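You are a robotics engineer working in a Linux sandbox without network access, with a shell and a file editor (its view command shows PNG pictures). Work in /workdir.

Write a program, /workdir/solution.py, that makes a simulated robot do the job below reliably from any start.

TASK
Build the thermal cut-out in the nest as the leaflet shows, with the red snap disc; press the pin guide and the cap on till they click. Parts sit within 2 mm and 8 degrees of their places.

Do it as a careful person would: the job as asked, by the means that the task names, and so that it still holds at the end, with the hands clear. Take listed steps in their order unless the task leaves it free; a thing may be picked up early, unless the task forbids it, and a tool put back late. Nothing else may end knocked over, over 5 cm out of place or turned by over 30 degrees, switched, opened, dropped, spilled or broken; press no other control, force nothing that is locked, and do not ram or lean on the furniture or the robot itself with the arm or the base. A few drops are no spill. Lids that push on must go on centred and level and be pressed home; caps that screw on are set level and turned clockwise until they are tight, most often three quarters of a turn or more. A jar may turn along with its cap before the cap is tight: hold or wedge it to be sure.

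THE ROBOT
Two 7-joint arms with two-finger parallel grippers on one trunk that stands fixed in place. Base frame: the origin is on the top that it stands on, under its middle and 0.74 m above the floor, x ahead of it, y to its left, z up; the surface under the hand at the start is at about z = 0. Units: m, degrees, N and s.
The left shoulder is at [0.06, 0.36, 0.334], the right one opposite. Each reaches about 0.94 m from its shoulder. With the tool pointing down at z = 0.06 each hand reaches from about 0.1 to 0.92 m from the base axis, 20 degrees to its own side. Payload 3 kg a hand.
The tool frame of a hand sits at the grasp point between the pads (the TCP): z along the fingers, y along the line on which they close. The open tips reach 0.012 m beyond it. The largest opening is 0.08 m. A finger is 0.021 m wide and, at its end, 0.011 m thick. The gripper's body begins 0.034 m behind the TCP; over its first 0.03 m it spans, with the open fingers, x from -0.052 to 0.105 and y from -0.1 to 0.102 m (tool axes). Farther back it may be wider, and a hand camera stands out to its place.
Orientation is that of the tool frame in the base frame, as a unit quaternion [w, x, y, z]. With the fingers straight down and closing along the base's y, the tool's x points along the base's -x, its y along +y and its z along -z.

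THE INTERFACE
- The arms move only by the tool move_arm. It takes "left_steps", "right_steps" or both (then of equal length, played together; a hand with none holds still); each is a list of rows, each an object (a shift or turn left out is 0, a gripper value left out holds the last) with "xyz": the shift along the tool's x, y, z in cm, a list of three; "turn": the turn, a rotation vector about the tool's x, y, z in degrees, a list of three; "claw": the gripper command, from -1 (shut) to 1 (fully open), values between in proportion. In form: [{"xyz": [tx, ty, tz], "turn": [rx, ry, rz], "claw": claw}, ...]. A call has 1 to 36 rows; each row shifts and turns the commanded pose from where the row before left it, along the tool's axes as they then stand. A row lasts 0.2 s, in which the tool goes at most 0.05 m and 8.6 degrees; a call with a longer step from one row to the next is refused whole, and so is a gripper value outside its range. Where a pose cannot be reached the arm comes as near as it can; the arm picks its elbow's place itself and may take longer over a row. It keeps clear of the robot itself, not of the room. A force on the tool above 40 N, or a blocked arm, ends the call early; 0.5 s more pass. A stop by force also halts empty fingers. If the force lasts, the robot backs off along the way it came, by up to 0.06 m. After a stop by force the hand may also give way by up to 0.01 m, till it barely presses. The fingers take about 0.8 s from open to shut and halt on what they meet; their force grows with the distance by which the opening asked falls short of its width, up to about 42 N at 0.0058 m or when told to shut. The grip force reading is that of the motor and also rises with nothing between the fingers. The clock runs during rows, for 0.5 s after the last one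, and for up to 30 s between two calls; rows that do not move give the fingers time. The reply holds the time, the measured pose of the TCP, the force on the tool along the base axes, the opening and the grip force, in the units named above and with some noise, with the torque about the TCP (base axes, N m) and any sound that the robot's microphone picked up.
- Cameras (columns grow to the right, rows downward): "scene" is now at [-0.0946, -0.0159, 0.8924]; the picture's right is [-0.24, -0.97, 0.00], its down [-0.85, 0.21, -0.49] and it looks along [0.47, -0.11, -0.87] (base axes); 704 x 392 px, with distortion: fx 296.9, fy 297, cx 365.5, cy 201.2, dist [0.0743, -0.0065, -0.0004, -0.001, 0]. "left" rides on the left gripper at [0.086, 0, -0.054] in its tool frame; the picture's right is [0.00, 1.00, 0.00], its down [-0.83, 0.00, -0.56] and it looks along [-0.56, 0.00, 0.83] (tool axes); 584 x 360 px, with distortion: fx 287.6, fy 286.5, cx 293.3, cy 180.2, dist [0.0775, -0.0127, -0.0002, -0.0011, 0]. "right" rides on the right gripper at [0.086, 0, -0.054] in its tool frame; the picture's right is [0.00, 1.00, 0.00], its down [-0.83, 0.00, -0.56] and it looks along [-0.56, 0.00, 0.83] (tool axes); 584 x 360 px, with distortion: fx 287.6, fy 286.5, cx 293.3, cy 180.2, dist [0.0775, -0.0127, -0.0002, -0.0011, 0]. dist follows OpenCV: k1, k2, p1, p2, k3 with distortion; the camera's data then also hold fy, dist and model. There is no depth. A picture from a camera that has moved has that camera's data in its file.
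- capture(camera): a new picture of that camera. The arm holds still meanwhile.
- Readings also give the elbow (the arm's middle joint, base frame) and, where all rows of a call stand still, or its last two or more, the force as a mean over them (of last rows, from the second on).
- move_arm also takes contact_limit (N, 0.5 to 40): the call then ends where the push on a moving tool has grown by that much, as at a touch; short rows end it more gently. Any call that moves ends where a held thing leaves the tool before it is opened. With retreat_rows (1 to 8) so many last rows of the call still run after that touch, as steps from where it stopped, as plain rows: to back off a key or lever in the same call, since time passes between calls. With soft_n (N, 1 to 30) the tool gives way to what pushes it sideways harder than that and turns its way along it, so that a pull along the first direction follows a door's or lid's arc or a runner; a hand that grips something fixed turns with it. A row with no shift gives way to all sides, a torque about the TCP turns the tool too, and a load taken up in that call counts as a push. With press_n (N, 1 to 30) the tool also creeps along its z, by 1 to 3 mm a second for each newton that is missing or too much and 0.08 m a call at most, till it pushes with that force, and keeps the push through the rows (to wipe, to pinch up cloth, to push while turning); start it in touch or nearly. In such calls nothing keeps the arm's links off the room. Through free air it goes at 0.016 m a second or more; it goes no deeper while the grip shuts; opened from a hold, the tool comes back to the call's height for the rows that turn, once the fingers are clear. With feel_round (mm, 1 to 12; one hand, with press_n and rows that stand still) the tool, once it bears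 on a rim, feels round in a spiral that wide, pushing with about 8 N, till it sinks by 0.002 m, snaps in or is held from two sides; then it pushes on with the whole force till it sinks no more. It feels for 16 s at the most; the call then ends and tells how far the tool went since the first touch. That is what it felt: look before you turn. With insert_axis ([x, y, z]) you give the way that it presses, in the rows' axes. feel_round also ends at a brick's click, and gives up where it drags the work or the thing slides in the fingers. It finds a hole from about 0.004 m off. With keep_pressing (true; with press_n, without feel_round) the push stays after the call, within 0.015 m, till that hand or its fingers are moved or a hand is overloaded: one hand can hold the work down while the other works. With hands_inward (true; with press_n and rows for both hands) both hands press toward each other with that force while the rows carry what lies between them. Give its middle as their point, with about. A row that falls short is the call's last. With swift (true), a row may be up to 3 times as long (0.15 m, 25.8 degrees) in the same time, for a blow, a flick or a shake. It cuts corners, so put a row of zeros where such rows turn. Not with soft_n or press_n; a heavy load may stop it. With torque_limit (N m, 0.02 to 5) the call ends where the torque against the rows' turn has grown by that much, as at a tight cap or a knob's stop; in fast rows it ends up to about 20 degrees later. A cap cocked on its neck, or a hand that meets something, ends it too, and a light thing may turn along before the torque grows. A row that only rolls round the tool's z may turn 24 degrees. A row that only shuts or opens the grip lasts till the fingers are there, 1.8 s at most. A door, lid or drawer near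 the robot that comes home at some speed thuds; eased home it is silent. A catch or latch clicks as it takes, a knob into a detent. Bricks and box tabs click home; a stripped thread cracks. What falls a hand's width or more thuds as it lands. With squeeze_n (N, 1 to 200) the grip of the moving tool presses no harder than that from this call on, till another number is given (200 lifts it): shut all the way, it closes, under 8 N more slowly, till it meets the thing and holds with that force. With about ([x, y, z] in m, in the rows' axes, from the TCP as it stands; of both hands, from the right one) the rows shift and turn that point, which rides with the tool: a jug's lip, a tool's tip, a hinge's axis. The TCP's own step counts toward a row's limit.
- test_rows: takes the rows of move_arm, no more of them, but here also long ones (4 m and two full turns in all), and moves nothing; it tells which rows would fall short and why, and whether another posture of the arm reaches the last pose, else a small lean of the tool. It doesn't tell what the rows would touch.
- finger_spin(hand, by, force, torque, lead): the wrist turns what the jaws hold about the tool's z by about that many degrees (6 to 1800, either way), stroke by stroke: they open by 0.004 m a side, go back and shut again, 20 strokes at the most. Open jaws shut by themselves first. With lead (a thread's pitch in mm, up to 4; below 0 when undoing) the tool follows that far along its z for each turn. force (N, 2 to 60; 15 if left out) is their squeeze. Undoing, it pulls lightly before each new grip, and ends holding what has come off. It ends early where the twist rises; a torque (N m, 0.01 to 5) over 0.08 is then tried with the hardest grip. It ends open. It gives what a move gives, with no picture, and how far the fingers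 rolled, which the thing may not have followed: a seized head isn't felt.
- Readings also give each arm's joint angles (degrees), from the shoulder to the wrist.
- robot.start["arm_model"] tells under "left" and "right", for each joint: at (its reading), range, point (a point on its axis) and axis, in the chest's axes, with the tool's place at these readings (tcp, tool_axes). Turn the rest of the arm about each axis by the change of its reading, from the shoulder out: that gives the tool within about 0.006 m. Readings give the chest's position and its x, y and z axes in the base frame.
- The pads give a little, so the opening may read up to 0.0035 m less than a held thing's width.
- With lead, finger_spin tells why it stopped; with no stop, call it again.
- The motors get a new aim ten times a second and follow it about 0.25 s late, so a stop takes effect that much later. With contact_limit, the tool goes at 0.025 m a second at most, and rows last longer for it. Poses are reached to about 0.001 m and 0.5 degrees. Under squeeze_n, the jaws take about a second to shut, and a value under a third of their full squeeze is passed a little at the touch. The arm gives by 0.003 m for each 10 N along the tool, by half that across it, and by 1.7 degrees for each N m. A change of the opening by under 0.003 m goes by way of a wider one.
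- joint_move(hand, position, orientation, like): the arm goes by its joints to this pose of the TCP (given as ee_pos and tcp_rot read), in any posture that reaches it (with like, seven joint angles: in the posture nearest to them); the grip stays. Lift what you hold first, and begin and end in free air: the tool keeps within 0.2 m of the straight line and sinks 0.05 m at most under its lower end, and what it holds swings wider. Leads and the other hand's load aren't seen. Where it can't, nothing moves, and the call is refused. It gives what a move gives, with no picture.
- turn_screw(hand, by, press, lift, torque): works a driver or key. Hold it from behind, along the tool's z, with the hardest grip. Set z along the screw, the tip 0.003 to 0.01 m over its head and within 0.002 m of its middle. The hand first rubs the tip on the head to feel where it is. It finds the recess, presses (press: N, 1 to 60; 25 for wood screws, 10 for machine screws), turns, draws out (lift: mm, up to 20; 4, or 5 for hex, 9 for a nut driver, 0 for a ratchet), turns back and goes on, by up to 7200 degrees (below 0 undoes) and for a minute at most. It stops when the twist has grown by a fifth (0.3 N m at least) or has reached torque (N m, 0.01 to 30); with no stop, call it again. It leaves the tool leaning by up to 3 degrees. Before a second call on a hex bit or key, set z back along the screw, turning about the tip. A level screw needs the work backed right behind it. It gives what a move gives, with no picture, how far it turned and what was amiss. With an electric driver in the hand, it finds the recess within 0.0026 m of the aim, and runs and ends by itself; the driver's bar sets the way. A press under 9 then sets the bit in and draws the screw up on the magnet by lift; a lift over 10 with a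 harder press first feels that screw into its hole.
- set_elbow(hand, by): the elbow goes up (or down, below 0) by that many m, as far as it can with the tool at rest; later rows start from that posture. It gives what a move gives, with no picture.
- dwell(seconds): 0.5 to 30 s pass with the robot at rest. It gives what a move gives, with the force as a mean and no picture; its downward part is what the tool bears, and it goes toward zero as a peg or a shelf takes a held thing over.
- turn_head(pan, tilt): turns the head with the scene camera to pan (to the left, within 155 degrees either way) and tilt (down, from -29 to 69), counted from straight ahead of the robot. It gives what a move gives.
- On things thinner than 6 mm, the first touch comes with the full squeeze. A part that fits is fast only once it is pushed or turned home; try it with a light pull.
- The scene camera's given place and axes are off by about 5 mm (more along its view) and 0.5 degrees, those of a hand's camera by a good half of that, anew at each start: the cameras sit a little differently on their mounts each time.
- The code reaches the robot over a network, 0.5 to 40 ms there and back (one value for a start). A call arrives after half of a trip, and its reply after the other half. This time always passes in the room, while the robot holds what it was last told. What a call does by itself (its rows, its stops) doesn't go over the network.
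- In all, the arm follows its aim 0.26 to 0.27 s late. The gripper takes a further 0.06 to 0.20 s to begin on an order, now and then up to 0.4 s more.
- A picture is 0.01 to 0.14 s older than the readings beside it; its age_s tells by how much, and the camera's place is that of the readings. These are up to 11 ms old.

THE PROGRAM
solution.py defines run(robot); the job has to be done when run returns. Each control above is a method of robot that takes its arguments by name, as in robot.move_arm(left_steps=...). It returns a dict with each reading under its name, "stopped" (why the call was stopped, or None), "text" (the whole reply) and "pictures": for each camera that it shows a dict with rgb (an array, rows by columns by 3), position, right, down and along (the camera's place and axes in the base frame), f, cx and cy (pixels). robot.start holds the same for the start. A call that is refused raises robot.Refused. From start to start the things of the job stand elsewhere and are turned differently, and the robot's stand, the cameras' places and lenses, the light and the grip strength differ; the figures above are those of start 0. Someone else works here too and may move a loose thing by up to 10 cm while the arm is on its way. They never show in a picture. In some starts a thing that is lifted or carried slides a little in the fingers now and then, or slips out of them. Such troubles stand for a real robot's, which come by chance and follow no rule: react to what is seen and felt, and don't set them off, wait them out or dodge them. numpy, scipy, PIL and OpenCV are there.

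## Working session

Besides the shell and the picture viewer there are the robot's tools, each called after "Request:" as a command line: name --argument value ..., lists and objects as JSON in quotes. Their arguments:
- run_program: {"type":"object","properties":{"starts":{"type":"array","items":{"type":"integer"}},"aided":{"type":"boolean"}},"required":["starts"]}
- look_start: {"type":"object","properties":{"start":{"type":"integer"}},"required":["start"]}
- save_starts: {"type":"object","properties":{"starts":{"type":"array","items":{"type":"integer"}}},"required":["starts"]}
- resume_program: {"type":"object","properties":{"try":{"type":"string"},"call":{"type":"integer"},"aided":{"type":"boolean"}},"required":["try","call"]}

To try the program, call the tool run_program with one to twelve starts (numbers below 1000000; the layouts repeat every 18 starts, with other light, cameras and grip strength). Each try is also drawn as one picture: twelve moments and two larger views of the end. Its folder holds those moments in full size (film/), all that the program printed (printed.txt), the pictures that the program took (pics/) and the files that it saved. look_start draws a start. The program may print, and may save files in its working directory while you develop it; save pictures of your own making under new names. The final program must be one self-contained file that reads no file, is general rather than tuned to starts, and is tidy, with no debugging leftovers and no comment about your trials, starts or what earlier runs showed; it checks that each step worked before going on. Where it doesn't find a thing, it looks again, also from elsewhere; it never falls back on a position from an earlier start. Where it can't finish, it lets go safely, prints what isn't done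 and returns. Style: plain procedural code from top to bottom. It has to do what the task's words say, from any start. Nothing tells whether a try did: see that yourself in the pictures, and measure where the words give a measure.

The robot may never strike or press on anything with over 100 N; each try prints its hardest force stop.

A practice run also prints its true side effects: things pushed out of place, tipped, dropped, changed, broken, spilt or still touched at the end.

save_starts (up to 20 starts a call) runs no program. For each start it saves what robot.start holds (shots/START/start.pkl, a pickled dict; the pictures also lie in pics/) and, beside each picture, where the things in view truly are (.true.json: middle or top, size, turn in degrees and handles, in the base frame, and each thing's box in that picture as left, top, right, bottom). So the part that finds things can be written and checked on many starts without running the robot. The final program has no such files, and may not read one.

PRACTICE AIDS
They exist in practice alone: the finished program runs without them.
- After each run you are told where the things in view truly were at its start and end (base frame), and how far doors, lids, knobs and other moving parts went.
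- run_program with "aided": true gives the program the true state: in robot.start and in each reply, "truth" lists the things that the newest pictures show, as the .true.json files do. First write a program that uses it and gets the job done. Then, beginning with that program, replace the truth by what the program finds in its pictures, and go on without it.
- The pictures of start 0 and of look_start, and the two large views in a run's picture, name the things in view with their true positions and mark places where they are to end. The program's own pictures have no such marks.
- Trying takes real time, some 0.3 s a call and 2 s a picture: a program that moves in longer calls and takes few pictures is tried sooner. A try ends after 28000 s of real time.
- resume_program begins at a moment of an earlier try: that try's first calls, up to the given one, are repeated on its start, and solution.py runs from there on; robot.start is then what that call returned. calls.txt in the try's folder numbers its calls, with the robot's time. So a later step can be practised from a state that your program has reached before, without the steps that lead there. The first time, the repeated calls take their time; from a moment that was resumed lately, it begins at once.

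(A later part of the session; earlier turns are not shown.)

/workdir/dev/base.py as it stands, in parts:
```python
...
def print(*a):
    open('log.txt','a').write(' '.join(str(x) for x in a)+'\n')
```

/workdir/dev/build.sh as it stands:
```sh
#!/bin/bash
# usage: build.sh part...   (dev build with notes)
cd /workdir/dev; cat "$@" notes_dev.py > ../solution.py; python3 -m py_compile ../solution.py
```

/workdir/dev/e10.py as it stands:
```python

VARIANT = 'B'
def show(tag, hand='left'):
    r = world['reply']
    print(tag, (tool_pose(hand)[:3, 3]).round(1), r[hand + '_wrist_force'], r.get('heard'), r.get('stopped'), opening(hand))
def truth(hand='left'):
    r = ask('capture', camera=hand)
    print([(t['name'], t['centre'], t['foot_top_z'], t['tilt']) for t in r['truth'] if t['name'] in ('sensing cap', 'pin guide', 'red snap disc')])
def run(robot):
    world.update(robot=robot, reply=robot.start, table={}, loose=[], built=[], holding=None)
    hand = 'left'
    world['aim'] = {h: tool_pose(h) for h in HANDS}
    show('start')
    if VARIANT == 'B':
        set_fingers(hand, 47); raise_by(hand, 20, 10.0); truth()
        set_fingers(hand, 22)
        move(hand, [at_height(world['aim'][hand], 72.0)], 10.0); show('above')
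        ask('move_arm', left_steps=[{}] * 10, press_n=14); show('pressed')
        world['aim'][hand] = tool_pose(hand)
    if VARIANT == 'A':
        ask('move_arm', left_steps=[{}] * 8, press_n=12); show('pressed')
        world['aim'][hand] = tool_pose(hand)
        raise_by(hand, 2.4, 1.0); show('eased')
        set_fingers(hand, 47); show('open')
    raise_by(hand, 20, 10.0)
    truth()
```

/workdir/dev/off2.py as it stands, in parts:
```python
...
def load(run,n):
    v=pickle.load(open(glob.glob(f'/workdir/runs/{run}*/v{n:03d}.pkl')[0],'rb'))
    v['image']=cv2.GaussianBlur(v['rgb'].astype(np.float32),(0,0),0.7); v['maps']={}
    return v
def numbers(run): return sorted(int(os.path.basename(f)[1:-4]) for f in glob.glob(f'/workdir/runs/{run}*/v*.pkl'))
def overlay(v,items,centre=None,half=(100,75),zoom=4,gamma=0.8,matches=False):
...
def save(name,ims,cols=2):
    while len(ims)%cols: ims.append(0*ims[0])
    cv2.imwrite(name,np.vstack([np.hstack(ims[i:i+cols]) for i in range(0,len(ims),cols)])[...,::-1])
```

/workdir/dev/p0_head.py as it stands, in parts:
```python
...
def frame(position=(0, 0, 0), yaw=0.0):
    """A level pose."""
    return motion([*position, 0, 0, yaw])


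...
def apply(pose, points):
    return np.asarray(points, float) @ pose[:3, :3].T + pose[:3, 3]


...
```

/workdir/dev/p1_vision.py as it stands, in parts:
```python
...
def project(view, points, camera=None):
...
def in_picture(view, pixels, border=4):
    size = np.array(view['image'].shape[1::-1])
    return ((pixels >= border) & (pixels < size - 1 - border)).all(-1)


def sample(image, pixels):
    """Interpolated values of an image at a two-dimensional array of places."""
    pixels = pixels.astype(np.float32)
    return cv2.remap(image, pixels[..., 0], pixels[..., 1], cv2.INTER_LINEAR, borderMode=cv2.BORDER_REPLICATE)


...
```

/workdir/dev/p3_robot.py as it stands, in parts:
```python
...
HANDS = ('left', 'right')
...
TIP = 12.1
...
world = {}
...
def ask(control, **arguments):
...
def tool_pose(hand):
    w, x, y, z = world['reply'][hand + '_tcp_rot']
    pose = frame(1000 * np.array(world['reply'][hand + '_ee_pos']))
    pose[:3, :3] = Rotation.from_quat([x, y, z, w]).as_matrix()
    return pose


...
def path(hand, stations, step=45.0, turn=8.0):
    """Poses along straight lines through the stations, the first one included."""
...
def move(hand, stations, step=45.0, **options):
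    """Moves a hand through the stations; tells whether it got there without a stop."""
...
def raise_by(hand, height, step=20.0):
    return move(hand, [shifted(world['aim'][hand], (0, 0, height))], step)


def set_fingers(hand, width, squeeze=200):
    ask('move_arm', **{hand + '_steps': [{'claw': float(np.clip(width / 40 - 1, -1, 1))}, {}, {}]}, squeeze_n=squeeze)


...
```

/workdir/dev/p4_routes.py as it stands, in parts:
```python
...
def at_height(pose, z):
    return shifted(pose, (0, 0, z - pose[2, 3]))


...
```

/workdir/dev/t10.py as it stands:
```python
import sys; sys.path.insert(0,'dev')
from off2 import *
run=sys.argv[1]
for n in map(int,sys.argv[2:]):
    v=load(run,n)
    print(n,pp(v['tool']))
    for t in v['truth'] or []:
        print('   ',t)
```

Request:
resume_program --try "018_start4" --call 535 --aided true

```text
start 4: the program crashed; ended at 641 s after 4 calls; force stops 1, the hardest at 40 N; side effects: none; picture: runs/019_start4/film.png
truly, at the start (base frame, m): ceramic body middle [0.182, 0.261, 0.012], turned -23.0 degrees; terminal block middle [0.43, 0.05, 0.007], turned 126.0 degrees; terminal block middle [0.231, -0.231, 0.007], turned -28.0 degrees; contact bridge middle [0.164, -0.192, 0.007], turned 74.0 degrees; red snap disc middle [0.227, -0.17, 0.004], turned -132.0 degrees; pin guide middle [0.155, -0.078, 0.006], turned 148.0 degrees; sensing cap middle [0.366, -0.122, 0.006], turned -152.0 degrees; leaflet middle [0.572, -0.008, 0.133], turned -93.0 degrees; blue snap disc middle [0.37, -0.03, 0.004], turned 90.0 degrees
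truly, at the end (base frame, m): ceramic body middle [0.251, 0.01, 0.028], turned -90.0 degrees; terminal block middle [0.245, 0.048, 0.029], turned 90.0 degrees; pin guide middle [0.251, 0.01, 0.04], turned -90.0 degrees; sensing cap middle [0.25, 0.009, 0.05], turned -121.0 degrees; blue snap disc middle [0.37, -0.03, 0.004], turned 90.0 degrees; leaflet middle [0.572, -0.008, 0.133], turned -93.0 degrees; cartridge heater middle [0.258, 0.408, 0.03], turned -90.0 degrees; sample switch middle [0.202, 0.404, 0.022], turned -90.0 degrees; thumb nut middle [0.33, 0.41, 0.008], turned 90.0 degrees; thumb nut middle [0.39, 0.41, 0.008], turned 90.0 degrees; sample switch middle [0.202, 0.448, 0.022], turned -90.0 degrees
start [249.7   8.3  61.9] [-0.8, -0.6, 0.8] None stopped in row 8 (left hand): the force on the tool changed by as much as was asked; the commanded pose now lies on the row's line, as far along as the tool got 39.300000000000004
[('red snap disc', [0.25, 0.01, 0.046], [0.042, 0.05], 0), ('pin guide', [0.251, 0.01, 0.04], [0.034, 0.047], 0), ('sensing cap', [0.25, 0.009, 0.05], [0.043, 0.056], 0)]
Traceback (most recent call last):
  File "solution.py", line 697, in run
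    move(hand, [at_height(world['aim'][hand], 72.0)], 10.0); show('above')
                ^^^^^^^^^
NameError: name 'at_height' is not defined
```

```bash
cd /workdir && cat > dev/rep.py <<'E'
import re,sys
t=open(f'/workdir/runs/{sys.argv[1]}/replies.txt').read()
parts=re.split(r'\n(?=\d+ [a-z_]+ \{)',t)
a,b=int(sys.argv[2]),int(sys.argv[3]); hand=sys.argv[4] if len(sys.argv)>4 else ''
for p in parts:
    L=p.split('\n'); n=int(L[0].split()[0])
    if not a<=n<=b: continue
    d=dict(l.split(': ',1) for l in L[1:] if ': ' in l)
    s=L[0]
    for h in ('left','right'):
        if h+'_ee_pos' in d and (h==hand or not hand and h in L[0]): s+=' | '+' '.join(d.get(h+k,'') for k in ('_ee_pos','_wrist_force','_opening'))+(' J'+d[h+'_joint angles'] if len(sys.argv)>5 else '')
    print(s,*[l[:200] for l in L[1:] if any(k in l for k in ('stopped','heard','short','refus'))])
E
python3 dev/rep.py 018_start14 244 254; python3 dev/rep.py 018_start14 281 291;  python3 dev/rep.py 018_start14 334 343; sed -n '/^\[246 /,/^\[254 /p' runs/018_start14/log.txt; sed -n '/^\[145 /,/^\[199 /p' runs/018_start14/log.txt | cut -c1-260 | awk 'NR<10 || NR>38'
```

```text
244 move_arm {'right_steps': 4, 'contact_limit': 4} | [0.181, -0.0105, 0.0329] [0.7, -0.2, 0.0] 0.0219
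245 dwell {'seconds': 0.5}
246 capture {'camera': 'right'}
247 move_arm {'right_steps': 1} | [0.1808, -0.0103, 0.0331] [-0.2, -0.4, -0.8] 0.0219
248 move_arm {'right_steps': 2} | [0.1836, -0.0097, 0.0334] [0.6, 0.0, 0.3] 0.0219
249 move_arm {'right_steps': 7, 'contact_limit': 3} | [0.1845, -0.0096, 0.017] [1.0, -0.1, 0.9] 0.0219 stopped in row 7 (right hand): the force on the tool changed by as much as was asked; the commanded pose now lies on the row's line, as far along as the tool got
250 move_arm {'right_steps': 2} | [0.1836, -0.0098, 0.0462] [-0.5, 0.2, 0.0] 0.0219
251 test_rows {'right_steps': 3}
252 move_arm {'right_steps': 17} | [0.3594, -0.4196, 0.359] [-0.1, 1.2, -0.8] 0.0219
253 test_rows {'right_steps': 3}
254 test_rows {'right_steps': 6}
281 move_arm {'left_steps': 4, 'contact_limit': 4} | [0.1826, -0.009, 0.033] [0.0, 0.1, -0.6] 0.0221
282 dwell {'seconds': 0.5}
283 capture {'camera': 'left'}
284 move_arm {'left_steps': 1} | [0.1826, -0.0089, 0.0331] [0.3, 0.4, 0.5] 0.0221
285 move_arm {'left_steps': 2} | [0.1836, -0.0097, 0.0332] [0.3, -0.6, -0.7] 0.0221
286 move_arm {'left_steps': 7, 'contact_limit': 3} | [0.1835, -0.0098, 0.0168] [-0.6, 0.4, 1.4] 0.0219 stopped in row 7 (left hand): the force on the tool changed by as much as was asked; the commanded pose now lies on the row's line, as far along as the tool got
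287 move_arm {'left_steps': 2} | [0.1826, -0.0097, 0.0462] [0.0, -0.6, 0.3] 0.0223
288 test_rows {'left_steps': 3}
289 move_arm {'left_steps': 14} | [0.3593, 0.4195, 0.3607] [0.3, 0.0, 0.3] 0.0223
290 test_rows {'right_steps': 3}
291 test_rows {'right_steps': 6}
334 move_arm {'left_steps': 4, 'contact_limit': 4} | [0.1804, -0.008, 0.0318] [0.0, -0.4, 0.2] 0.0223
335 dwell {'seconds': 0.5}
336 capture {'camera': 'left'}
337 move_arm {'left_steps': 1} | [0.1802, -0.0079, 0.032] [-0.2, -0.2, 0.2] 0.0223
338 move_arm {'left_steps': 2} | [0.1829, -0.0099, 0.0332] [0.0, -0.1, 0.1] 0.0223
339 move_arm {'left_steps': 2} | [0.1828, -0.0096, 0.0336] [-0.4, 1.1, -0.5] 0.0223
340 move_arm {'left_steps': 7, 'contact_limit': 3} | [0.1829, -0.0086, 0.0172] [0.1, -0.5, 1.1] 0.0223 stopped in row 7 (left hand): the force on the tool changed by as much as was asked; the commanded pose now lies on the row's line, as far along as the tool got
341 move_arm {'left_steps': 2} | [0.1819, -0.0088, 0.0459] [-0.7, 0.0, 0.3] 0.0223
342 test_rows {'left_steps': 4}
343 test_rows {'left_steps': 7}
[246 273s 466w] hover terminal [189.7  -20.61   0.   120.66   0.  ] [-0.45  0.35  0.    0.    0.   -0.33] 0.71
[248 275s 467w]    settled 1 [-0.31  0.32  0.3   0.09 -0.31  0.16]
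[254 283s 474w] plan terminal right [183.17  -9.59  14.1  120.66   0.  ] cost 5.05
[145 183s 313w] hover terminal [130.06 -51.33   0.   -14.47   0.  ] [-0.85  0.18  0.    0.    0.   -1.3 ] 0.68
[152 189s 319w]    settled 5 [ 0.44  0.68 -0.3  -0.14 -0.21 -0.24]
[155 193s 322w]    settled 2 [-0.03  0.08  0.3  -0.13 -0.1   0.33]
[156 194s 323w] gripped terminal opening 10.90 [ 0.39 -0.28 -0.2  -0.44  0.17 -0.22]
[157 194s 323w]    test left [250.88  26.13  62.3  -89.74   0.47] row 1 (row 1: the arm would meet the robot's body; short by 0.041 m and 0.0 degrees; another posture of the arm reaches the last pose)
[158 194s 324w]    test left [250.88  26.13  62.3  -89.74   0.47] row 1 (row 1: the arm would meet the robot's body; short by 0.041 m and 0.0 degrees; another posture of the arm reaches the last pose)
[159 194s 325w]    test left [250.88  26.13  62.3  -89.74   0.47] row 1, 2 (row 1: the arm would meet the robot's body; short by 0.041 m and 0.0 degrees; another posture of the arm reaches the last pose)
[160 194s 326w]    test left [250.88  26.13  62.3  -89.74   0.47] row 1 (row 1: the arm would meet the robot's body; short by 0.041 m and 0.0 degrees; another posture of the arm reaches the last pose)
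[161 194s 326w]    test left [250.88  26.13  62.3  -89.74   0.47] row 1, 2 (row 1: the arm would meet the robot's body; short by 0.141 m and 0.0 degrees; another posture of the arm reaches the last pose)
[191 194s 369w]    test left [360. 420. 360.  -0.   0.] row 1, 2, 3, 4, 5 (row 1: the arm would meet the robot's body; short by 0.301 m and 0.0 degrees; another posture of the arm reaches the last pose)
[192 194s 371w]    test left [360. 420. 360.  -0.   0.] row 1, 2, 3, 4 (row 1: the arm would meet the robot's body; short by 0.301 m and 0.0 degrees; another posture of the arm reaches the last pose)
[192 194s 371w] unfold left [142.45 -54.53  14.1  -14.47   0.  ] [ 0. -0.]
[194 199s 374w] joint move left [120.3, 25.9, -32.2, 145.9, 48.9, 18.2, 28.9]
[195 204s 379w]    now [-11.0, -46.4, -0.3, 155.0, -0.2, 71.4, -11.3]
[196 204s 382w]    test left [142.45 -54.53  28.1  -14.47   0.  ] row 2 (row 2: the arm would meet the robot's body; short by 0.056 m and 1.0 degrees; another posture of the arm reaches the last pose)
[199 214s 393w] set down terminal [-1.86  0.2   0.2  -0.1   0.13 -0.22]
```

```bash
cd /workdir && tail -8 runs/019_start4/calls.txt; grep -n -i "stop\|40" runs/019_start4/calls.txt | head; python3 dev/rep.py 019_start4 0 10; dev/build.sh p0_head.py p1_vision.py p2_find.py p3_robot.py p4_routes.py e10.py
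```

```text
532 632.5 s move_arm
533 633.4 s move_arm
534 634.4 s move_arm
535 636.6 s move_arm
536 638.0 s move_arm
537 639.0 s move_arm
538 639.0 s capture
539 640.6 s move_arm
40:40 56.3 s dwell
98:98 140.2 s move_arm
140:140 205.7 s move_arm
167:167 240.2 s move_arm
168:168 240.3 s test_rows
240:240 310.1 s move_arm
271:271 340.2 s move_arm
323:323 400.5 s move_arm
324:324 401.5 s dwell
325:325 401.5 s capture
1 move_arm {'left_steps': 3, 'squeeze_n': 200} | [0.2497, 0.0083, 0.0619] [-0.9, -0.6, -0.9] 0.0474
2 move_arm {'left_steps': 2} | [0.25, 0.0092, 0.0822] [-0.3, 1.0, 0.4] 0.0474
3 capture {'camera': 'left'}
4 move_arm {'left_steps': 3, 'squeeze_n': 200} | [0.25, 0.009, 0.0822] [0.1, -0.5, -0.3] 0.0225
```

Request:
resume_program --try "018_start4" --call 535 --aided true

```text
start 4: the program ran to its end; ended at 645 s after 8 calls; force stops 0; side effects: none; picture: runs/020_start4/film.png
truly, at the start (base frame, m): ceramic body middle [0.182, 0.261, 0.012], turned -23.0 degrees; terminal block middle [0.43, 0.05, 0.007], turned 126.0 degrees; terminal block middle [0.231, -0.231, 0.007], turned -28.0 degrees; contact bridge middle [0.164, -0.192, 0.007], turned 74.0 degrees; red snap disc middle [0.227, -0.17, 0.004], turned -132.0 degrees; pin guide middle [0.155, -0.078, 0.006], turned 148.0 degrees; sensing cap middle [0.366, -0.122, 0.006], turned -152.0 degrees; leaflet middle [0.572, -0.008, 0.133], turned -93.0 degrees; blue snap disc middle [0.37, -0.03, 0.004], turned 90.0 degrees
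truly, at the end (base frame, m): ceramic body middle [0.251, 0.009, 0.028], turned -90.0 degrees; terminal block middle [0.246, 0.048, 0.029], turned 90.0 degrees; pin guide middle [0.251, 0.009, 0.04], turned -90.0 degrees; sensing cap middle [0.251, 0.009, 0.048], turned -121.0 degrees; blue snap disc middle [0.37, -0.03, 0.004], turned 90.0 degrees; leaflet middle [0.572, -0.008, 0.133], turned -93.0 degrees; cartridge heater middle [0.258, 0.408, 0.03], turned -90.0 degrees; sample switch middle [0.202, 0.404, 0.022], turned -90.0 degrees; thumb nut middle [0.33, 0.41, 0.008], turned 90.0 degrees; thumb nut middle [0.39, 0.41, 0.008], turned 90.0 degrees; sample switch middle [0.202, 0.448, 0.022], turned -90.0 degrees
start [249.7   8.3  61.9] [-0.8, -0.6, 0.8] None stopped in row 8 (left hand): the force on the tool changed by as much as was asked; the commanded pose now lies on the row's line, as far along as the tool got 39.300000000000004
[('pin guide', [0.251, 0.01, 0.04], [0.034, 0.047], 0), ('sensing cap', [0.25, 0.009, 0.05], [0.043, 0.056], 0)]
above [250.3   8.7  72.7] [-1.2, 0.7, 0.9] None None 22.5
pressed [250.5   9.   66.1] [-1.9, 3.9, 15.4] snap None 22.5
[('pin guide', [0.251, 0.009, 0.04], [0.034, 0.047], 0), ('sensing cap', [0.251, 0.009, 0.048], [0.042, 0.054], 0)]
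```

```bash
cd /workdir && python3 - <<'E'
s=open('dev/e10.py').read()
s=s.replace("VARIANT = 'B'","VARIANT = 'B'; Z = 68.3; F = 14")
s=s.replace("72.0)], 10.0)","Z)], 3.0)").replace("press_n=14","press_n=F").replace("raise_by(hand, 20, 10.0); truth()\n        set_f","raise_by(hand, 20, 10.0)\n        set_f")
s=s.replace("    show('start')\n","")
open('dev/e10.py','w').write(s)
E
dev/build.sh p0_head.py p1_vision.py p2_find.py p3_robot.py p4_routes.py e10.py
```

```text
(no output)
```

Request:
resume_program --try "018_start4" --call 535 --aided true

```text
start 4: the program ran to its end; ended at 646 s after 7 calls; force stops 0; side effects: none; picture: runs/021_start4/film.png
truly, at the start (base frame, m): ceramic body middle [0.182, 0.261, 0.012], turned -23.0 degrees; terminal block middle [0.43, 0.05, 0.007], turned 126.0 degrees; terminal block middle [0.231, -0.231, 0.007], turned -28.0 degrees; contact bridge middle [0.164, -0.192, 0.007], turned 74.0 degrees; red snap disc middle [0.227, -0.17, 0.004], turned -132.0 degrees; pin guide middle [0.155, -0.078, 0.006], turned 148.0 degrees; sensing cap middle [0.366, -0.122, 0.006], turned -152.0 degrees; leaflet middle [0.572, -0.008, 0.133], turned -93.0 degrees; blue snap disc middle [0.37, -0.03, 0.004], turned 90.0 degrees
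truly, at the end (base frame, m): ceramic body middle [0.251, 0.01, 0.028], turned -90.0 degrees; terminal block middle [0.246, 0.047, 0.029], turned 90.0 degrees; pin guide middle [0.251, 0.01, 0.04], turned -90.0 degrees; sensing cap middle [0.251, 0.01, 0.048], turned -121.0 degrees; blue snap disc middle [0.37, -0.03, 0.004], turned 90.0 degrees; leaflet middle [0.572, -0.008, 0.133], turned -93.0 degrees; cartridge heater middle [0.258, 0.408, 0.03], turned -90.0 degrees; sample switch middle [0.202, 0.404, 0.022], turned -90.0 degrees; thumb nut middle [0.33, 0.41, 0.008], turned 90.0 degrees; thumb nut middle [0.39, 0.41, 0.008], turned 90.0 degrees; sample switch middle [0.202, 0.448, 0.022], turned -90.0 degrees
above [250.1   8.6  68.6] [0.3, 0.6, 0.9] None None 22.599999999999998
pressed [250.4   8.8  66.1] [-1.9, 4.1, 15.2] snap None 22.599999999999998
[('pin guide', [0.251, 0.01, 0.04], [0.034, 0.047], 0), ('sensing cap', [0.251, 0.01, 0.048], [0.042, 0.054], 0)]
```

```bash
cd /workdir && sed -i "s/Z = 68.3; F = 14/Z = 73.5; F = 8/" dev/e10.py && dev/build.sh p0_head.py p1_vision.py p2_find.py p3_robot.py p4_routes.py e10.py
```

```text
(no output)
```

Request:
resume_program --try "018_start4" --call 535 --aided true

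```text
start 4: the program ran to its end; ended at 645 s after 7 calls; force stops 0; side effects: none; picture: runs/022_start4/film.png
truly, at the start (base frame, m): ceramic body middle [0.182, 0.261, 0.012], turned -23.0 degrees; terminal block middle [0.43, 0.05, 0.007], turned 126.0 degrees; terminal block middle [0.231, -0.231, 0.007], turned -28.0 degrees; contact bridge middle [0.164, -0.192, 0.007], turned 74.0 degrees; red snap disc middle [0.227, -0.17, 0.004], turned -132.0 degrees; pin guide middle [0.155, -0.078, 0.006], turned 148.0 degrees; sensing cap middle [0.366, -0.122, 0.006], turned -152.0 degrees; leaflet middle [0.572, -0.008, 0.133], turned -93.0 degrees; blue snap disc middle [0.37, -0.03, 0.004], turned 90.0 degrees
truly, at the end (base frame, m): ceramic body middle [0.251, 0.009, 0.028], turned -90.0 degrees; terminal block middle [0.246, 0.047, 0.029], turned 90.0 degrees; pin guide middle [0.251, 0.009, 0.04], turned -90.0 degrees; sensing cap middle [0.251, 0.009, 0.05], turned -121.0 degrees; blue snap disc middle [0.37, -0.03, 0.004], turned 90.0 degrees; leaflet middle [0.572, -0.008, 0.133], turned -93.0 degrees; cartridge heater middle [0.258, 0.408, 0.03], turned -90.0 degrees; sample switch middle [0.202, 0.404, 0.022], turned -90.0 degrees; thumb nut middle [0.33, 0.41, 0.008], turned 90.0 degrees; thumb nut middle [0.39, 0.41, 0.008], turned 90.0 degrees; sample switch middle [0.202, 0.448, 0.022], turned -90.0 degrees
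above [250.2   8.9  73.6] [0.3, 0.6, 0.9] None None 22.599999999999998
pressed [250.4   8.8  67.1] [-0.6, 2.0, 9.5] None None 22.599999999999998
[('pin guide', [0.251, 0.009, 0.04], [0.034, 0.047], 0), ('sensing cap', [0.251, 0.009, 0.05], [0.043, 0.056], 0)]
```

```bash
cd /workdir && for r in 1 4 6 8 9 12; do echo == $r; sed -n '/held guide/,/placed guide/p' runs/018_start$r/log.txt | grep -v "settled\|carrier\|test" | cut -c1-130; done; for r in 8 9 12; do echo == $r;  sed -n '/held cap/,/placed cap/p' runs/018_start$r/log.txt | grep -v "settled\|carrier\|test" | cut -c1-130; done
```

```text
== 1
[358 376s 585w] held guide opening 39.10 sag 0.00 0.58
[358 376s 585w]    truth guide [ 0.7  -0.12  0.15] tilt 0 yaw -0.16
[362 383s 594w]    sound: heard snap
[362 383s 594w] lowered [0. 0.] [ 0.06  0.15 -0.5   0.4  -0.11  0.05] [0.2, 0.4, -1.1]
[370 395s 606w] pressed 16 [-0.36  0.59  0.1   0.   -0.16  0.1 ] [-3.0, 1.6, 16.8] True
[374 399s 612w] placed guide [250.67   9.33  34.    90.09   0.  ] [-0.13 -0.27  0.    0.    0.   -0.12] 0.66
== 4
[452 552s 785w] held guide opening 38.50 sag 0.00 0.56
[452 552s 785w]    truth guide [ 0.83  0.37 -0.35] tilt 0 yaw -0.40
[460 563s 800w]    sound: heard snap
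[460 563s 800w] lowered [0. 0.] [-0.49  0.25 -0.4   0.17 -0.09  0.08] [0.1, -0.3, -1.3]
[466 574s 811w] pressed 16 [ 0.09  0.16  0.   -0.08 -0.08 -0.07] [-3.2, 4.0, 17.4] True
[470 578s 816w] placed guide [250.69   9.14  34.    90.28   0.  ] [-1.08 -0.84  0.    0.    0.    0.04] 0.67
== 6
[309 380s 544w] held guide opening 39.00 sag -1.00 0.45
[309 380s 544w]    truth guide [-0.48  0.41 -0.15] tilt 0 yaw 0.33
[317 390s 559w]    sound: heard snap
[317 390s 559w] lowered [0. 0.] [-0.1   0.05 -1.    0.08  0.08  0.05] [0.3, 0.6, 0.9]
[324 402s 569w] pressed 16 [-0.92  0.91  0.1  -0.08  0.08  0.26] [-3.4, 6.5, 16.0] True
[328 406s 574w] placed guide [299.79 -41.15  34.    90.05   0.  ] [-1.18 -0.49  0.    0.    0.    0.01] 0.60
== 8
[422 426s 720w] held guide opening 45.30 sag -0.50 0.61
[422 426s 720w]    truth guide [-0.41 -1.37  0.05] tilt 1 yaw -0.23
[424 431s 728w]    sound: heard snap
[424 431s 728w] lowered [0. 0.] [-0.32 -0.08 -0.3   0.38  0.09  0.25] [0.2, 0.1, 0.7]
[431 443s 744w] pressed 16 [-0.23  0.04  0.1   0.    0.    0.01] [-2.1, 2.1, 13.6] True
[435 447s 749w] placed guide [199.36  10.04  34.    89.81   0.  ] [-0.21 -0.23  0.    0.    0.   -0.56] 0.70
== 9
[360 445s 606w] held guide opening 38.90 sag -0.50 0.57
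[360 445s 606w]    truth guide [ 0.19 -0.34  0.15] tilt 1 yaw -0.16
[362 449s 611w] lowered [0. 0.] [ 0.56  0.87 -4.   -0.08  0.09  0.06] [0.3, -0.5, 0.6]
[363 451s 613w]    sound: heard snap
[363 451s 613w] lowered [0. 0.] [ 0.76 -0.14 -0.4   0.16  0.01  0.22] [4.6, -0.1, -2.0]
[370 463s 626w] pressed 16 [-0.34 -1.19  0.1   0.   -0.16 -0.38] [-2.6, -2.1, 15.7] True
[374 467s 632w] placed guide [299.45 -39.71  34.   -89.86   0.  ] [ 0.38  0.24  0.    0.    0.   -0.07] 0.63
== 12
[328 450s 665w] held guide opening 39.30 sag 0.00 0.64
[328 450s 665w]    truth guide [ 0.08 -0.16  0.35] tilt 0 yaw -0.08
[330 455s 671w]    sound: heard snap
[330 455s 671w] lowered [0. 0.] [-0.   -0.35 -0.2   0.32 -0.17 -0.29] [-0.1, -0.4, -0.9]
[336 466s 685w] pressed 16 [ 0.34 -0.23  0.1  -0.08  0.08  0.31] [-3.6, -4.5, 15.5] True
[340 470s 692w] placed guide [300.52 -39.02  34.   -90.21   0.  ] [-0.14  1.25  0.    0.    0.   -0.08] 0.66
== 8
[496 518s 835w] held cap opening 39.90 sag 0.00 0.65
[496 518s 835w]    truth cap [-0.08 -0.05  0.2 ] tilt 0 yaw 0.28
[500 523s 843w] lowered [0. 0.] [-0.29  0.67 -4.8   0.05 -0.01 -0.3 ] [0.0, -0.2, 1.8]
[507 533s 852w]    sound: heard snap
[508 536s 855w] pressed 16 [-0.08 -0.43 -1.7   0.12  0.34  0.09] [-2.3, -2.8, 16.6] True
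[509 539s 860w] pressed 22 [-0.39 -0.82 -1.3   0.12  0.34  0.18] [-2.7, -5.1, 23.1] True
[513 543s 865w] placed cap [200.64  10.99  42.   -30.1    0.  ] [ 0.29  0.95  0.    0.    0.   -0.  ] 0.69
== 9
[455 568s 760w] held cap opening 39.50 sag -0.50 0.67
[455 568s 760w]    truth cap [-0.05 -0.4   0.1 ] tilt 0 yaw -0.16
[463 578s 776w] lowered [0. 0.] [ 1.07  0.26 -1.5   0.32 -0.04  0.32] [0.6, 0.2, -1.0]
[468 586s 785w]    sound: heard snap
[469 588s 789w] pressed 16 [-0.85 -0.24 -1.7  -0.09 -0.07 -0.02] [-2.5, 2.4, 16.7] True
[470 592s 794w] pressed 22 [-1.19  0.05 -1.3  -0.09 -0.07 -0.02] [-3.8, 3.4, 22.3] True
[474 595s 799w] placed cap [300.5  -40.74  42.     0.     0.  ] [ 0.74 -0.4   0.    0.    0.   -0.  ] 0.56
== 12
[399 532s 781w] held cap opening 40.20 sag 0.50 0.68
[399 532s 781w]    truth cap [ 0.06  0.05 -0.3 ] tilt 0 yaw 0.31
[407 542s 794w] lowered [0. 0.] [ 0.2  -0.38 -1.6   0.24 -0.14 -0.16] [-0.4, -0.2, 2.3]
[412 549s 802w]    sound: heard snap
[413 552s 806w] pressed 16 [-0.77 -0.55 -1.7   0.32 -0.16 -0.22] [-1.7, -4.3, 16.4] True
[414 555s 810w] pressed 22 [-0.87 -0.55 -1.6   0.32 -0.16 -0.14] [-1.8, -2.7, 21.1] True
[415 558s 814w] pressed 30 [-0.87 -0.55 -1.4   0.32 -0.16 -0.14] [-3.6, -5.8, 31.3] True
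[419 562s 819w] placed cap [300.76 -38.68  42.    59.85   0.  ] [ 0.99 -0.13  0.    0.    0.    0.  ] 0.67
```

```bash
cd /workdir && python3 dev/rep.py 018_start4 457 461 && python3 - <<'E'
s=open('dev/e10.py').read()
s=s.replace("VARIANT = 'B'; Z = 73.5; F = 8","VARIANT = 'G'")
s=s.replace("    if VARIANT == 'A':","""    if VARIANT == 'G':
        hand = max(HANDS, key=lambda h: world['reply'][h + '_grip_force'])
        show('start', hand)
        move(hand, [at_height(world['aim'][hand], 34 + 3.5 + TIP + 2.2)], 1.0, contact_limit=3); show('low', hand)
        set_fingers(hand, 46); show('open', hand); raise_by(hand, 20, 10.0); truth(hand)
        set_fingers(hand, 22)
        move(hand, [at_height(world['aim'][hand], 46.5 + TIP + 5)], 3.0); show('above', hand)
        for F in (3, 6, 10, 16):
            ask('move_arm', **{hand + '_steps': [{}] * 10}, press_n=F); show('pressed', hand)
        world['aim'][hand] = tool_pose(hand)
    if VARIANT == 'A':""").replace("    raise_by(hand, 20, 10.0)\n    truth()","    raise_by(hand, 20, 10.0)\n    truth(hand)")
open('dev/e10.py','w').write(s)
E
dev/build.sh p0_head.py p1_vision.py p2_find.py p3_robot.py p4_routes.py e10.py
```

```text
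457 move_arm {'left_steps': 2} | [0.2502, 0.0108, 0.0568] [-0.2, 0.7, 0.3] 0.0385
458 move_arm {'left_steps': 2} | [0.2494, 0.0102, 0.0563] [0.1, -0.5, -0.4] 0.0385
459 move_arm {'left_steps': 2} | [0.2494, 0.0101, 0.0567] [-0.7, -0.6, -0.1] 0.0385
460 move_arm {'left_steps': 10, 'contact_limit': 3} | [0.25, 0.0099, 0.0494] [0.1, -0.3, -1.3] 0.0385 heard: snap stopped in row 10 (left hand): the force on the tool changed by as much as was asked; the commanded pose now lies on the row's line, as far along as the tool got
461 move_arm {'left_steps': 3, 'squeeze_n': 200} | [0.2503, 0.0101, 0.0504] [0.5, 0.8, -0.4] 0.0458
```

Request:
resume_program --try "018_start4" --call 459 --aided true

```text
start 4: the program ran to its end; ended at 571 s after 12 calls; force stops 1, the hardest at 40 N; side effects: none; picture: runs/023_start4/film.png
truly, at the start (base frame, m): ceramic body middle [0.182, 0.261, 0.012], turned -23.0 degrees; terminal block middle [0.43, 0.05, 0.007], turned 126.0 degrees; terminal block middle [0.231, -0.231, 0.007], turned -28.0 degrees; contact bridge middle [0.164, -0.192, 0.007], turned 74.0 degrees; red snap disc middle [0.227, -0.17, 0.004], turned -132.0 degrees; pin guide middle [0.155, -0.078, 0.006], turned 148.0 degrees; sensing cap middle [0.366, -0.122, 0.006], turned -152.0 degrees; leaflet middle [0.572, -0.008, 0.133], turned -93.0 degrees; blue snap disc middle [0.37, -0.03, 0.004], turned 90.0 degrees
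truly, at the end (base frame, m): ceramic body middle [0.251, 0.01, 0.028], turned -90.0 degrees; terminal block middle [0.246, 0.047, 0.029], turned 90.0 degrees; contact bridge middle [0.251, 0.009, 0.029], turned 92.0 degrees; red snap disc middle [0.227, -0.17, 0.004], turned -132.0 degrees; pin guide middle [0.251, 0.01, 0.04], turned -90.0 degrees; sensing cap middle [0.366, -0.122, 0.006], turned -152.0 degrees; blue snap disc middle [0.37, -0.03, 0.004], turned 90.0 degrees; leaflet middle [0.572, -0.008, 0.133], turned -93.0 degrees; cartridge heater middle [0.258, 0.408, 0.03], turned -90.0 degrees; sample switch middle [0.202, 0.404, 0.022], turned -90.0 degrees; thumb nut middle [0.33, 0.41, 0.008], turned 90.0 degrees; thumb nut middle [0.39, 0.41, 0.008], turned 90.0 degrees; sample switch middle [0.202, 0.448, 0.022], turned -90.0 degrees
start [249.5  10.4  59. ] [-0.8, -0.7, 0.0] None None 38.6
low [249.3  10.2  56.4] [0.7, -1.1, 0.2] None stopped in row 5 (left hand): the force on the tool changed by as much as was asked; the commanded pose now lies on the row's line, as far along as the tool got 38.6
open [249.3  10.2  56.4] [0.2, -0.4, -0.2] None None 45.900000000000006
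[('red snap disc', [0.227, -0.17, 0.004], [0.0, 0.008], 0), ('pin guide', [0.251, 0.009, 0.042], [0.035, 0.048], 0), ('sensing cap', [0.366, -0.122, 0.006], [0.0, 0.012], 0)]
above [250.3  10.8  64. ] [0.3, -0.5, 0.5] None None 21.8
pressed [249.7  10.8  58.8] [0.3, 1.3, 2.1] snap None 21.8
pressed [249.8  10.8  58.7] [-1.2, 1.7, 5.6] None None 21.8
pressed [249.8  10.7  58.7] [-1.1, 2.3, 9.2] None None 21.6
pressed [249.8  10.7  58.6] [-1.6, 4.7, 14.5] None None 21.6
[('red snap disc', [0.227, -0.17, 0.004], [0.0, 0.008], 0), ('pin guide', [0.251, 0.01, 0.04], [0.034, 0.047], 0), ('sensing cap', [0.366, -0.122, 0.006], [0.0, 0.012], 0)]
```

```bash
cd /workdir && grep -H "LOST" runs/01[3-8]*/log.txt | cut -c1-150; grep -H "held .* sag [2-9]" runs/018*/log.txt | cut -c1-150; sed -n '/gripped body/,$p' runs/018_start16/log.txt | cut -c1-220 | head -30; python3 dev/rep.py 018_start16 97 106
```

```text
runs/014_start4/log.txt:[597 489s 907w] LOST guide 34.80 [249.9   11.3   66.3  -90.4    0.65]
runs/014_start5/log.txt:[102 143s 237w] LOST body 0.00 [269.2  133.5   55.2  123.54   0.23]
runs/014_start5/log.txt:[380 462s 640w] LOST bridge 0.00 [263.4   33.5   68.1  -90.97   0.26]
runs/018_start16/log.txt:[136 174s 300w] LOST body [248.9  160.6   54.7   90.     0.26]
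runs/018_start4/log.txt:[109 153s 266w] LOST body [283.5  178.2   58.1  120.81  12.15]
[114 150s 275w] gripped body opening 39.30 [ 0.09  0.   -0.31 -0.2   0.06 -0.05]
[117 156s 281w] set down body [-0.43  0.66 -0.01  0.3   0.    0.07]
[121 158s 284w] plan body right [240.    40.1   20.1   91.66   0.  ] cost 0.68
[126 163s 290w]    seen body [239.27  39.95   0.    91.59   0.  ] moved 0.75 score 0.69 0.69
[126 163s 290w]    seen cap [193.41 -24.4    0.    -0.     0.  ] moved 2.11 score 0.55 0.55
[131 167s 295w] hover body [239.16  40.33   0.    91.6    0.  ] [0.38 0.09 0.   0.   0.   0.01] 0.67
[132 168s 296w]    settled 0 [-0.22 -0.37  0.9  -0.    0.32  0.02]
[133 170s 297w]    settled 0 [-0.34  0.23  0.1  -0.    0.32  0.02]
[134 171s 298w] gripped body opening 39.00 [ 0.34 -0.23 -0.3   0.   -0.32 -0.02]
[136 174s 300w]    stopped: stopped in row 5 (right hand): the held thing left the tool; the commanded pose is now the measured one
[136 174s 300w] LOST body [248.9  160.6   54.7   90.     0.26]
[136 174s 300w] no plan body 0
[158 194s 373w] survey [('spare disc', [370.0, 120.0, -0.0], 0.71), ('disc', [337.0, 240.0, -0.0], 0.68), ('bridge', [197.0, 307.0, -38.0], 0.66), ('guide', [160.0, 152.0, -87.0], 0.57), ('terminal', [313.0, -81.0, 39.0]
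[188 249s 486w] survey [('disc', [336.0, 239.0, -0.0], 0.78), ('spare disc', [372.0, 121.0, -0.0], 0.75), ('bridge', [197.0, 307.0, -38.0], 0.69), ('guide', [160.0, 152.0, -86.0], 0.63), ('cap', [195.0, -23.0, -0.0], 0.6
[218 312s 603w] survey [('spare disc', [372.0, 121.0, -0.0], 0.78), ('disc', [336.0, 239.0, -0.0], 0.76), ('bridge', [197.0, 307.0, -38.0], 0.71), ('cap', [194.0, -25.0, -0.0], 0.64), ('guide', [161.0, 152.0, -86.0], 0.6
[218 312s 621w] no plan body 0
[240 359s 697w] survey [('spare disc', [370.0, 120.0, -0.0], 0.72), ('disc', [336.0, 240.0, -0.0], 0.68), ('bridge', [196.0, 307.0, -38.0], 0.66), ('guide', [160.0, 152.0, -87.0], 0.56), ('cap', [194.0, -23.0, -0.0], 0.5
[268 415s 789w] survey [('disc', [335.0, 238.0, -0.0], 0.77), ('spare disc', [370.0, 120.0, -0.0], 0.74), ('bridge', [196.0, 307.0, -38.0], 0.69), ('guide', [160.0, 152.0, -87.0], 0.63), ('cap', [194.0, -25.0, -0.0], 0.6
[298 477s 896w] survey [('spare disc', [371.0, 120.0, -0.0], 0.77), ('disc', [335.0, 238.0, -0.0], 0.76), ('bridge', [196.0, 307.0, -38.0], 0.7), ('cap', [194.0, -25.0, -0.0], 0.65), ('guide', [161.0, 151.0, -86.0], 0.63
[298 477s 908w] no plan body 0
[298 477s 908w] UNFINISHED no body was found within reach
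[300 510s 928w] end
97 test_rows {'right_steps': 5}
98 move_arm {'right_steps': 3, 'squeeze_n': 200} | [0.2314, -0.1601, 0.2879] [-0.2, -0.1, -0.4] 0.0499
99 test_rows {'right_steps': 1}
100 move_arm {'right_steps': 10} | [0.3611, 0.035, 0.1323] [0.7, 0.1, 0.5] 0.0499
101 dwell {'seconds': 0.5}
102 capture {'camera': 'right'}
103 test_rows {'right_steps': 1}
104 move_arm {'right_steps': 4} | [0.3579, 0.0298, 0.0675] [-0.4, -0.1, 0.1] 0.0499
105 move_arm {'right_steps': 4, 'contact_limit': 4} | [0.3565, 0.0286, 0.0464] [-0.9, 0.1, -0.5] 0.0499
106 dwell {'seconds': 0.5}
```

```bash
cd /workdir && ls runs/018_start16 | tr '\n' ' '; python3 dev/t10.py 018_start14 246 | cut -c1-250
```

```text
calls.txt film.png log.txt printed.txt replies.txt solution.py v007.pkl v011.pkl v018.pkl v022.pkl v029.pkl v034.pkl v038.pkl v054.pkl v061.pkl v065.pkl v069.pkl v073.pkl v080.pkl v084.pkl v091.pkl v095.pkl v102.pkl v107.pkl v126.pkl v131.pkl v143.pkl v147.pkl v154.pkl v158.pkl v165.pkl v169.pkl v173.pkl v180.pkl v184.pkl v188.pkl v195.pkl v199.pkl v203.pkl v210.pkl v214.pkl v218.pkl v225.pkl v229.pkl v236.pkl v240.pkl v249.pkl v253.pkl v260.pkl v264.pkl v268.pkl v275.pkl v279.pkl v283.pkl v290.pkl v294.pkl v298.pkl 246 [180.9  -10.3   33.1  121.18   0.26]
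    {'name': 'ceramic body', 'centre': [0.251, 0.06, 0.028], 'size': [0.068, 0.04, 0.023], 'yaw': -90.0, 'tilt': 0, 'foot_top_z': [0.016, 0.039]}
    {'name': 'terminal block', 'centre': [0.19, -0.02, 0.007], 'size': [0.024, 0.012, 0.014], 'yaw': 121.0, 'tilt': 0, 'foot_top_z': [0.0, 0.015]}
    {'name': 'terminal block', 'centre': [0.251, 0.038, 0.029], 'size': [0.024, 0.012, 0.014], 'yaw': -90.0, 'tilt': 0, 'foot_top_z': [0.022, 0.037]}
    {'name': 'contact bridge', 'centre': [0.339, -0.047, 0.007], 'size': [0.032, 0.01, 0.014], 'yaw': 7.0, 'tilt': 0, 'foot_top_z': [0.0, 0.014]}
    {'name': 'red snap disc', 'centre': [0.43, -0.038, 0.004], 'size': [0.03, 0.03, 0.008], 'yaw': 82.0, 'tilt': 0, 'foot_top_z': [0.0, 0.008]}
    {'name': 'pin guide', 'centre': [0.122, 0.061, 0.006], 'size': [0.046, 0.04, 0.012], 'yaw': -151.0, 'tilt': 0, 'foot_top_z': [0.0, 0.013]}
    {'name': 'sensing cap', 'centre': [0.205, -0.131, 0.006], 'size': [0.041, 0.041, 0.012], 'yaw': -173.0, 'tilt': 0, 'foot_top_z': [0.0, 0.012]}
    {'name': 'blue snap disc', 'centre': [0.37, 0.02, 0.004], 'size': [0.03, 0.03, 0.008], 'yaw': 90.0, 'tilt': 0, 'foot_top_z': [0.0, 0.008]}
    {'name': 'dial thermometer', 'centre': [0.258, 0.52, 0.041], 'size': [0.034, 0.034, 0.071], 'yaw': -90.0, 'tilt': 0, 'foot_top_z': [0.005, 0.076]}
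    {'name': 'cartridge heater', 'centre': [0.258, 0.458, 0.03], 'size': [0.014, 0.014, 0.05], 'yaw': -90.0, 'tilt': 0, 'foot_top_z': [0.005, 0.055]}
    {'name': 'thumb nut', 'centre': [0.39, 0.46, 0.008], 'size': [0.028, 0.028, 0.016], 'yaw': 90.0, 'tilt': 0, 'foot_top_z': [0.0, 0.016]}
    {'name': 'thumb nut', 'centre': [0.33, 0.46, 0.008], 'size': [0.028, 0.028, 0.016], 'yaw': 90.0, 'tilt': 0, 'foot_top_z': [0.0, 0.016]}
    {'name': 'brass spacer', 'centre': [0.39, 0.53, 0.006], 'size': [0.018, 0.018, 0.012], 'yaw': -90.0, 'tilt': 0, 'foot_top_z': [0.0, 0.012]}
    {'name': 'brass spacer', 'centre': [0.33, 0.53, 0.006], 'size': [0.018, 0.018, 0.012], 'yaw': -90.0, 'tilt': 0, 'foot_top_z': [0.0, 0.012]}
    {'name': 'cartridge heater', 'centre': [0.258, 0.582, 0.03], 'size': [0.014, 0.014, 0.05], 'yaw': -90.0, 'tilt': 0, 'foot_top_z': [0.005, 0.055]}
    {'name': 'ceramic stand-off', 'centre': [0.39, 0.595, 0.01], 'size': [0.022, 0.022, 0.02], 'yaw': -90.0, 'tilt': 0, 'foot_top_z': [0.0, 0.02]}
```

```bash
cd /workdir && python3 - <<'E'
import sys; sys.path.insert(0,'dev')
from off2 import *
nest=frame((250.07,60.12,0),-89.9)
ims=[]
for n in (241,278,331,34):
    try: v=load('018_start14',n)
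    except Exception as e: print(n,e); continue
    ims.append(overlay(v,[('nest',nest),('terminal',frame((189.7,-20.6,0),120.7))],centre=(225,20,0),half=(130,95),zoom=3))
save('m1.png',ims)
print(numbers('018_start14')[:14])
E
```

```text
[8, 12, 19, 23, 30, 34, 38, 42, 50, 54, 58, 62, 69, 73]
```

View /workdir/m1.png

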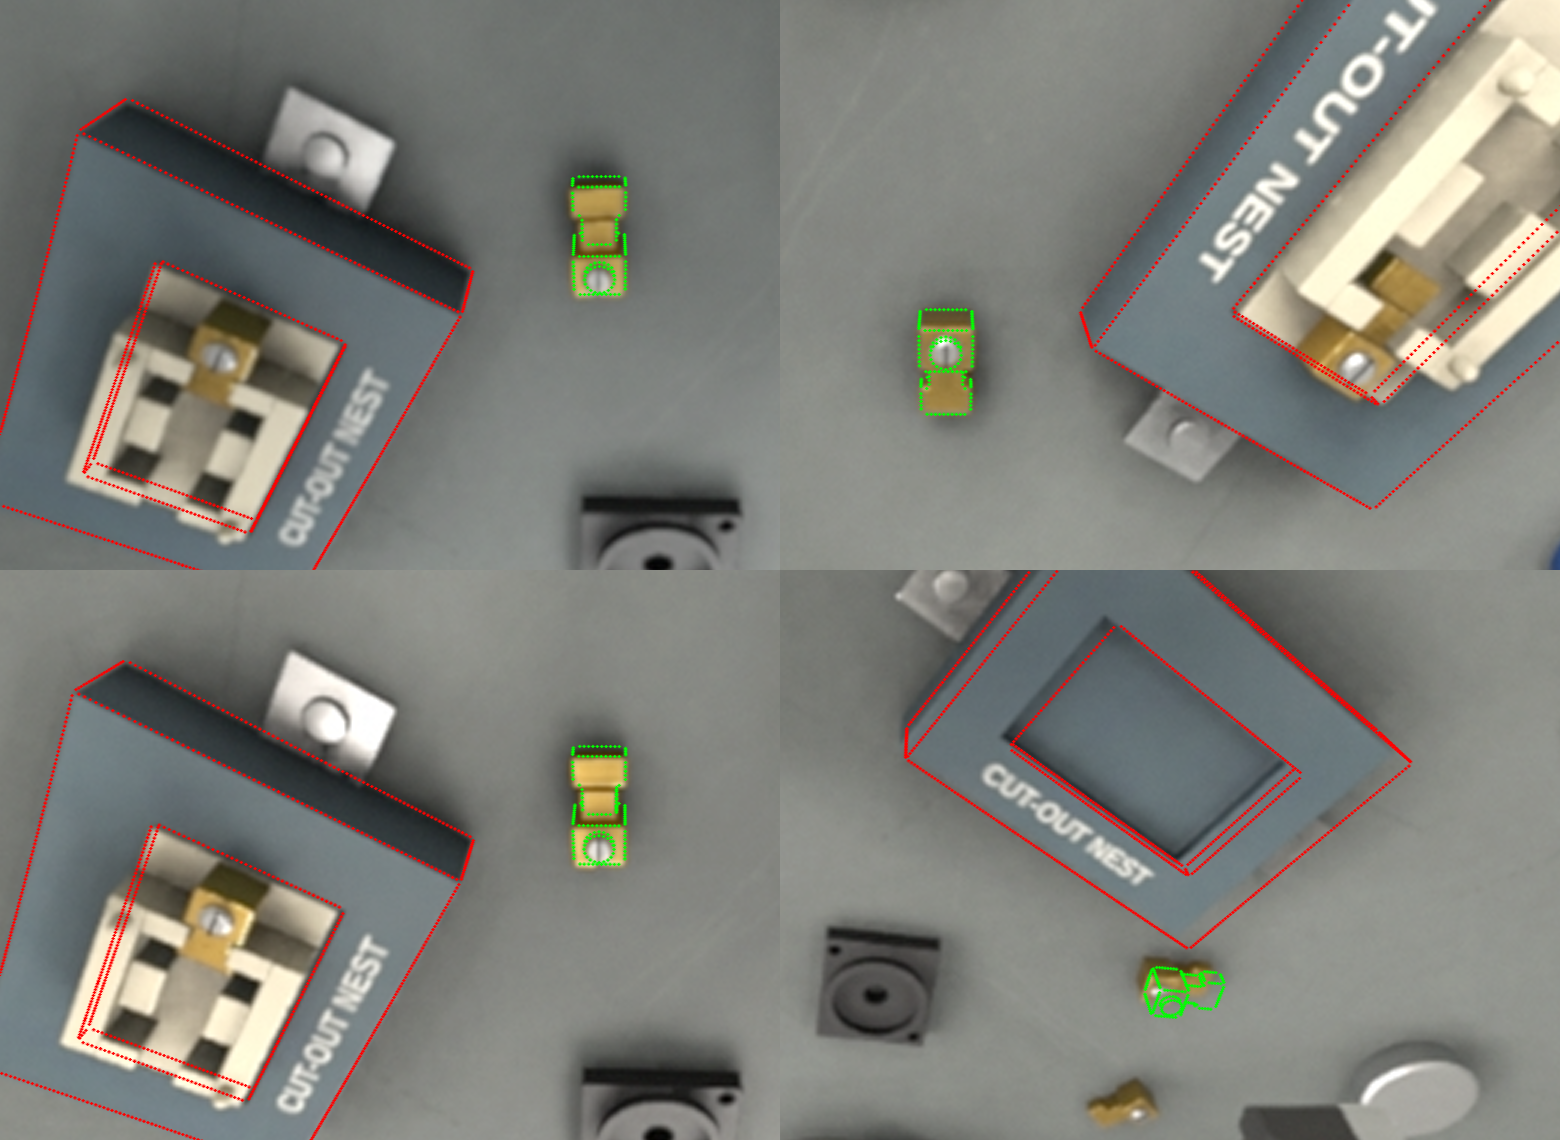

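```bash
cd /workdir && sed -n '/held disc/,/placed disc/p' runs/018_start1/log.txt | cut -c1-150; for r in 4 6 8 9 12; do sed -n '/held disc/,/placed disc/p' runs/018_start$r/log.txt | grep "lowered" | cut -c1-150; done; python3 - <<'E'
import sys; sys.path.insert(0,'dev')
from off2 import *
for n in (408,417,433,441,458):
    v=load('018_start1/',n) if 0 else pickle.load(open('runs/018_start1/v%03d.pkl'%n,'rb'))
    print(n,[(t['name'],t['centre'],t['foot_top_z'],t['tilt']) for t in v['truth'] if 'red' in t['name']])
ims=[]
for n in (241,278):
    v=load('018_start14',n)
    w=v['fingers'][0,0,1]*2
    # front face plane x=10.5 in tool frame, y -60..60, z 15..-25
    Y,Z=np.meshgrid(np.arange(-50,50,0.125),np.arange(16,-30,-0.125))
    P=apply(v['tool'],np.stack([0*Y+10,Y,Z],-1))
    px=project(v,P); im=sample(v['rgb'].astype(np.float32),px); im[~in_picture(v,px,0)]=0
    im=(255*(im/255)**.6).astype(np.uint8)
    for lo,hi in v['fingers']:
        cv2.rectangle(im,(int((lo[1]+50)*8),int((16-lo[2])*8)),(int((hi[1]+50)*8),int((16-hi[2])*8)),(255,0,0),1)
    ims.append(im)
save('m1.png',ims)
E
```

```text
[400 430s 648w] held disc opening 28.40 sag 0.00 0.60
[400 430s 648w]    truth disc [-0.05 -0.57  0.2 ] tilt 0 yaw 0.00
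[400 430s 648w] carrier [ 0.88  0.32  0.    0.    0.   -0.01] 0.55
[402 432s 651w]    settled 1 [-0.34 -0.07  0.4  -0.21 -0.14  0.18]
[403 435s 653w] lowered [0. 0.] [-1.29  0.28 -0.7   0.21  0.14 -0.18] [-0.1, -0.3, 0.8]
[408 440s 659w] placed disc [249.78  10.21  42.     0.07   0.  ] [-0.57  0.01  0.    0.    0.   -0.  ] 0.64
[503 611s 856w] lowered [0. 0.] [ 0.35  0.24 -0.1   0.04  0.47  0.06] [0.7, 0.4, 0.9]
[361 445s 618w] lowered [0. 0.] [0.44 0.74 0.11 0.23 0.19 0.03] [0.6, -0.1, 0.4]
[465 482s 793w] lowered [0. 0.] [ 0.12  0.35  0.1  -0.17  0.1  -0.16] [0.7, -0.7, 0.2]
[414 518s 691w] lowered [0. 0.] [ 0.54  0.91 -4.19 -0.   -0.16 -0.1 ] [0.4, 0.7, -0.2]
[421 525s 702w] lowered [0. 0.] [-0.65 -0.04 -0.3  -0.   -0.16 -0.2 ] [0.5, 0.5, 0.8]
[372 504s 742w] lowered [0. 0.] [ 0.2   0.09 -0.1  -0.05 -0.14  0.08] [0.7, 0.2, 1.0]
408 [('red snap disc', [0.25, 0.01, 0.047], [0.042, 0.051], 2)]
417 [('red snap disc', [0.25, 0.01, 0.047], [0.042, 0.051], 2)]
433 [('red snap disc', [0.25, 0.01, 0.047], [0.042, 0.051], 2)]
441 [('red snap disc', [0.25, 0.01, 0.047], [0.042, 0.051], 2)]
458 [('red snap disc', [0.25, 0.01, 0.047], [0.042, 0.051], 2)]
```

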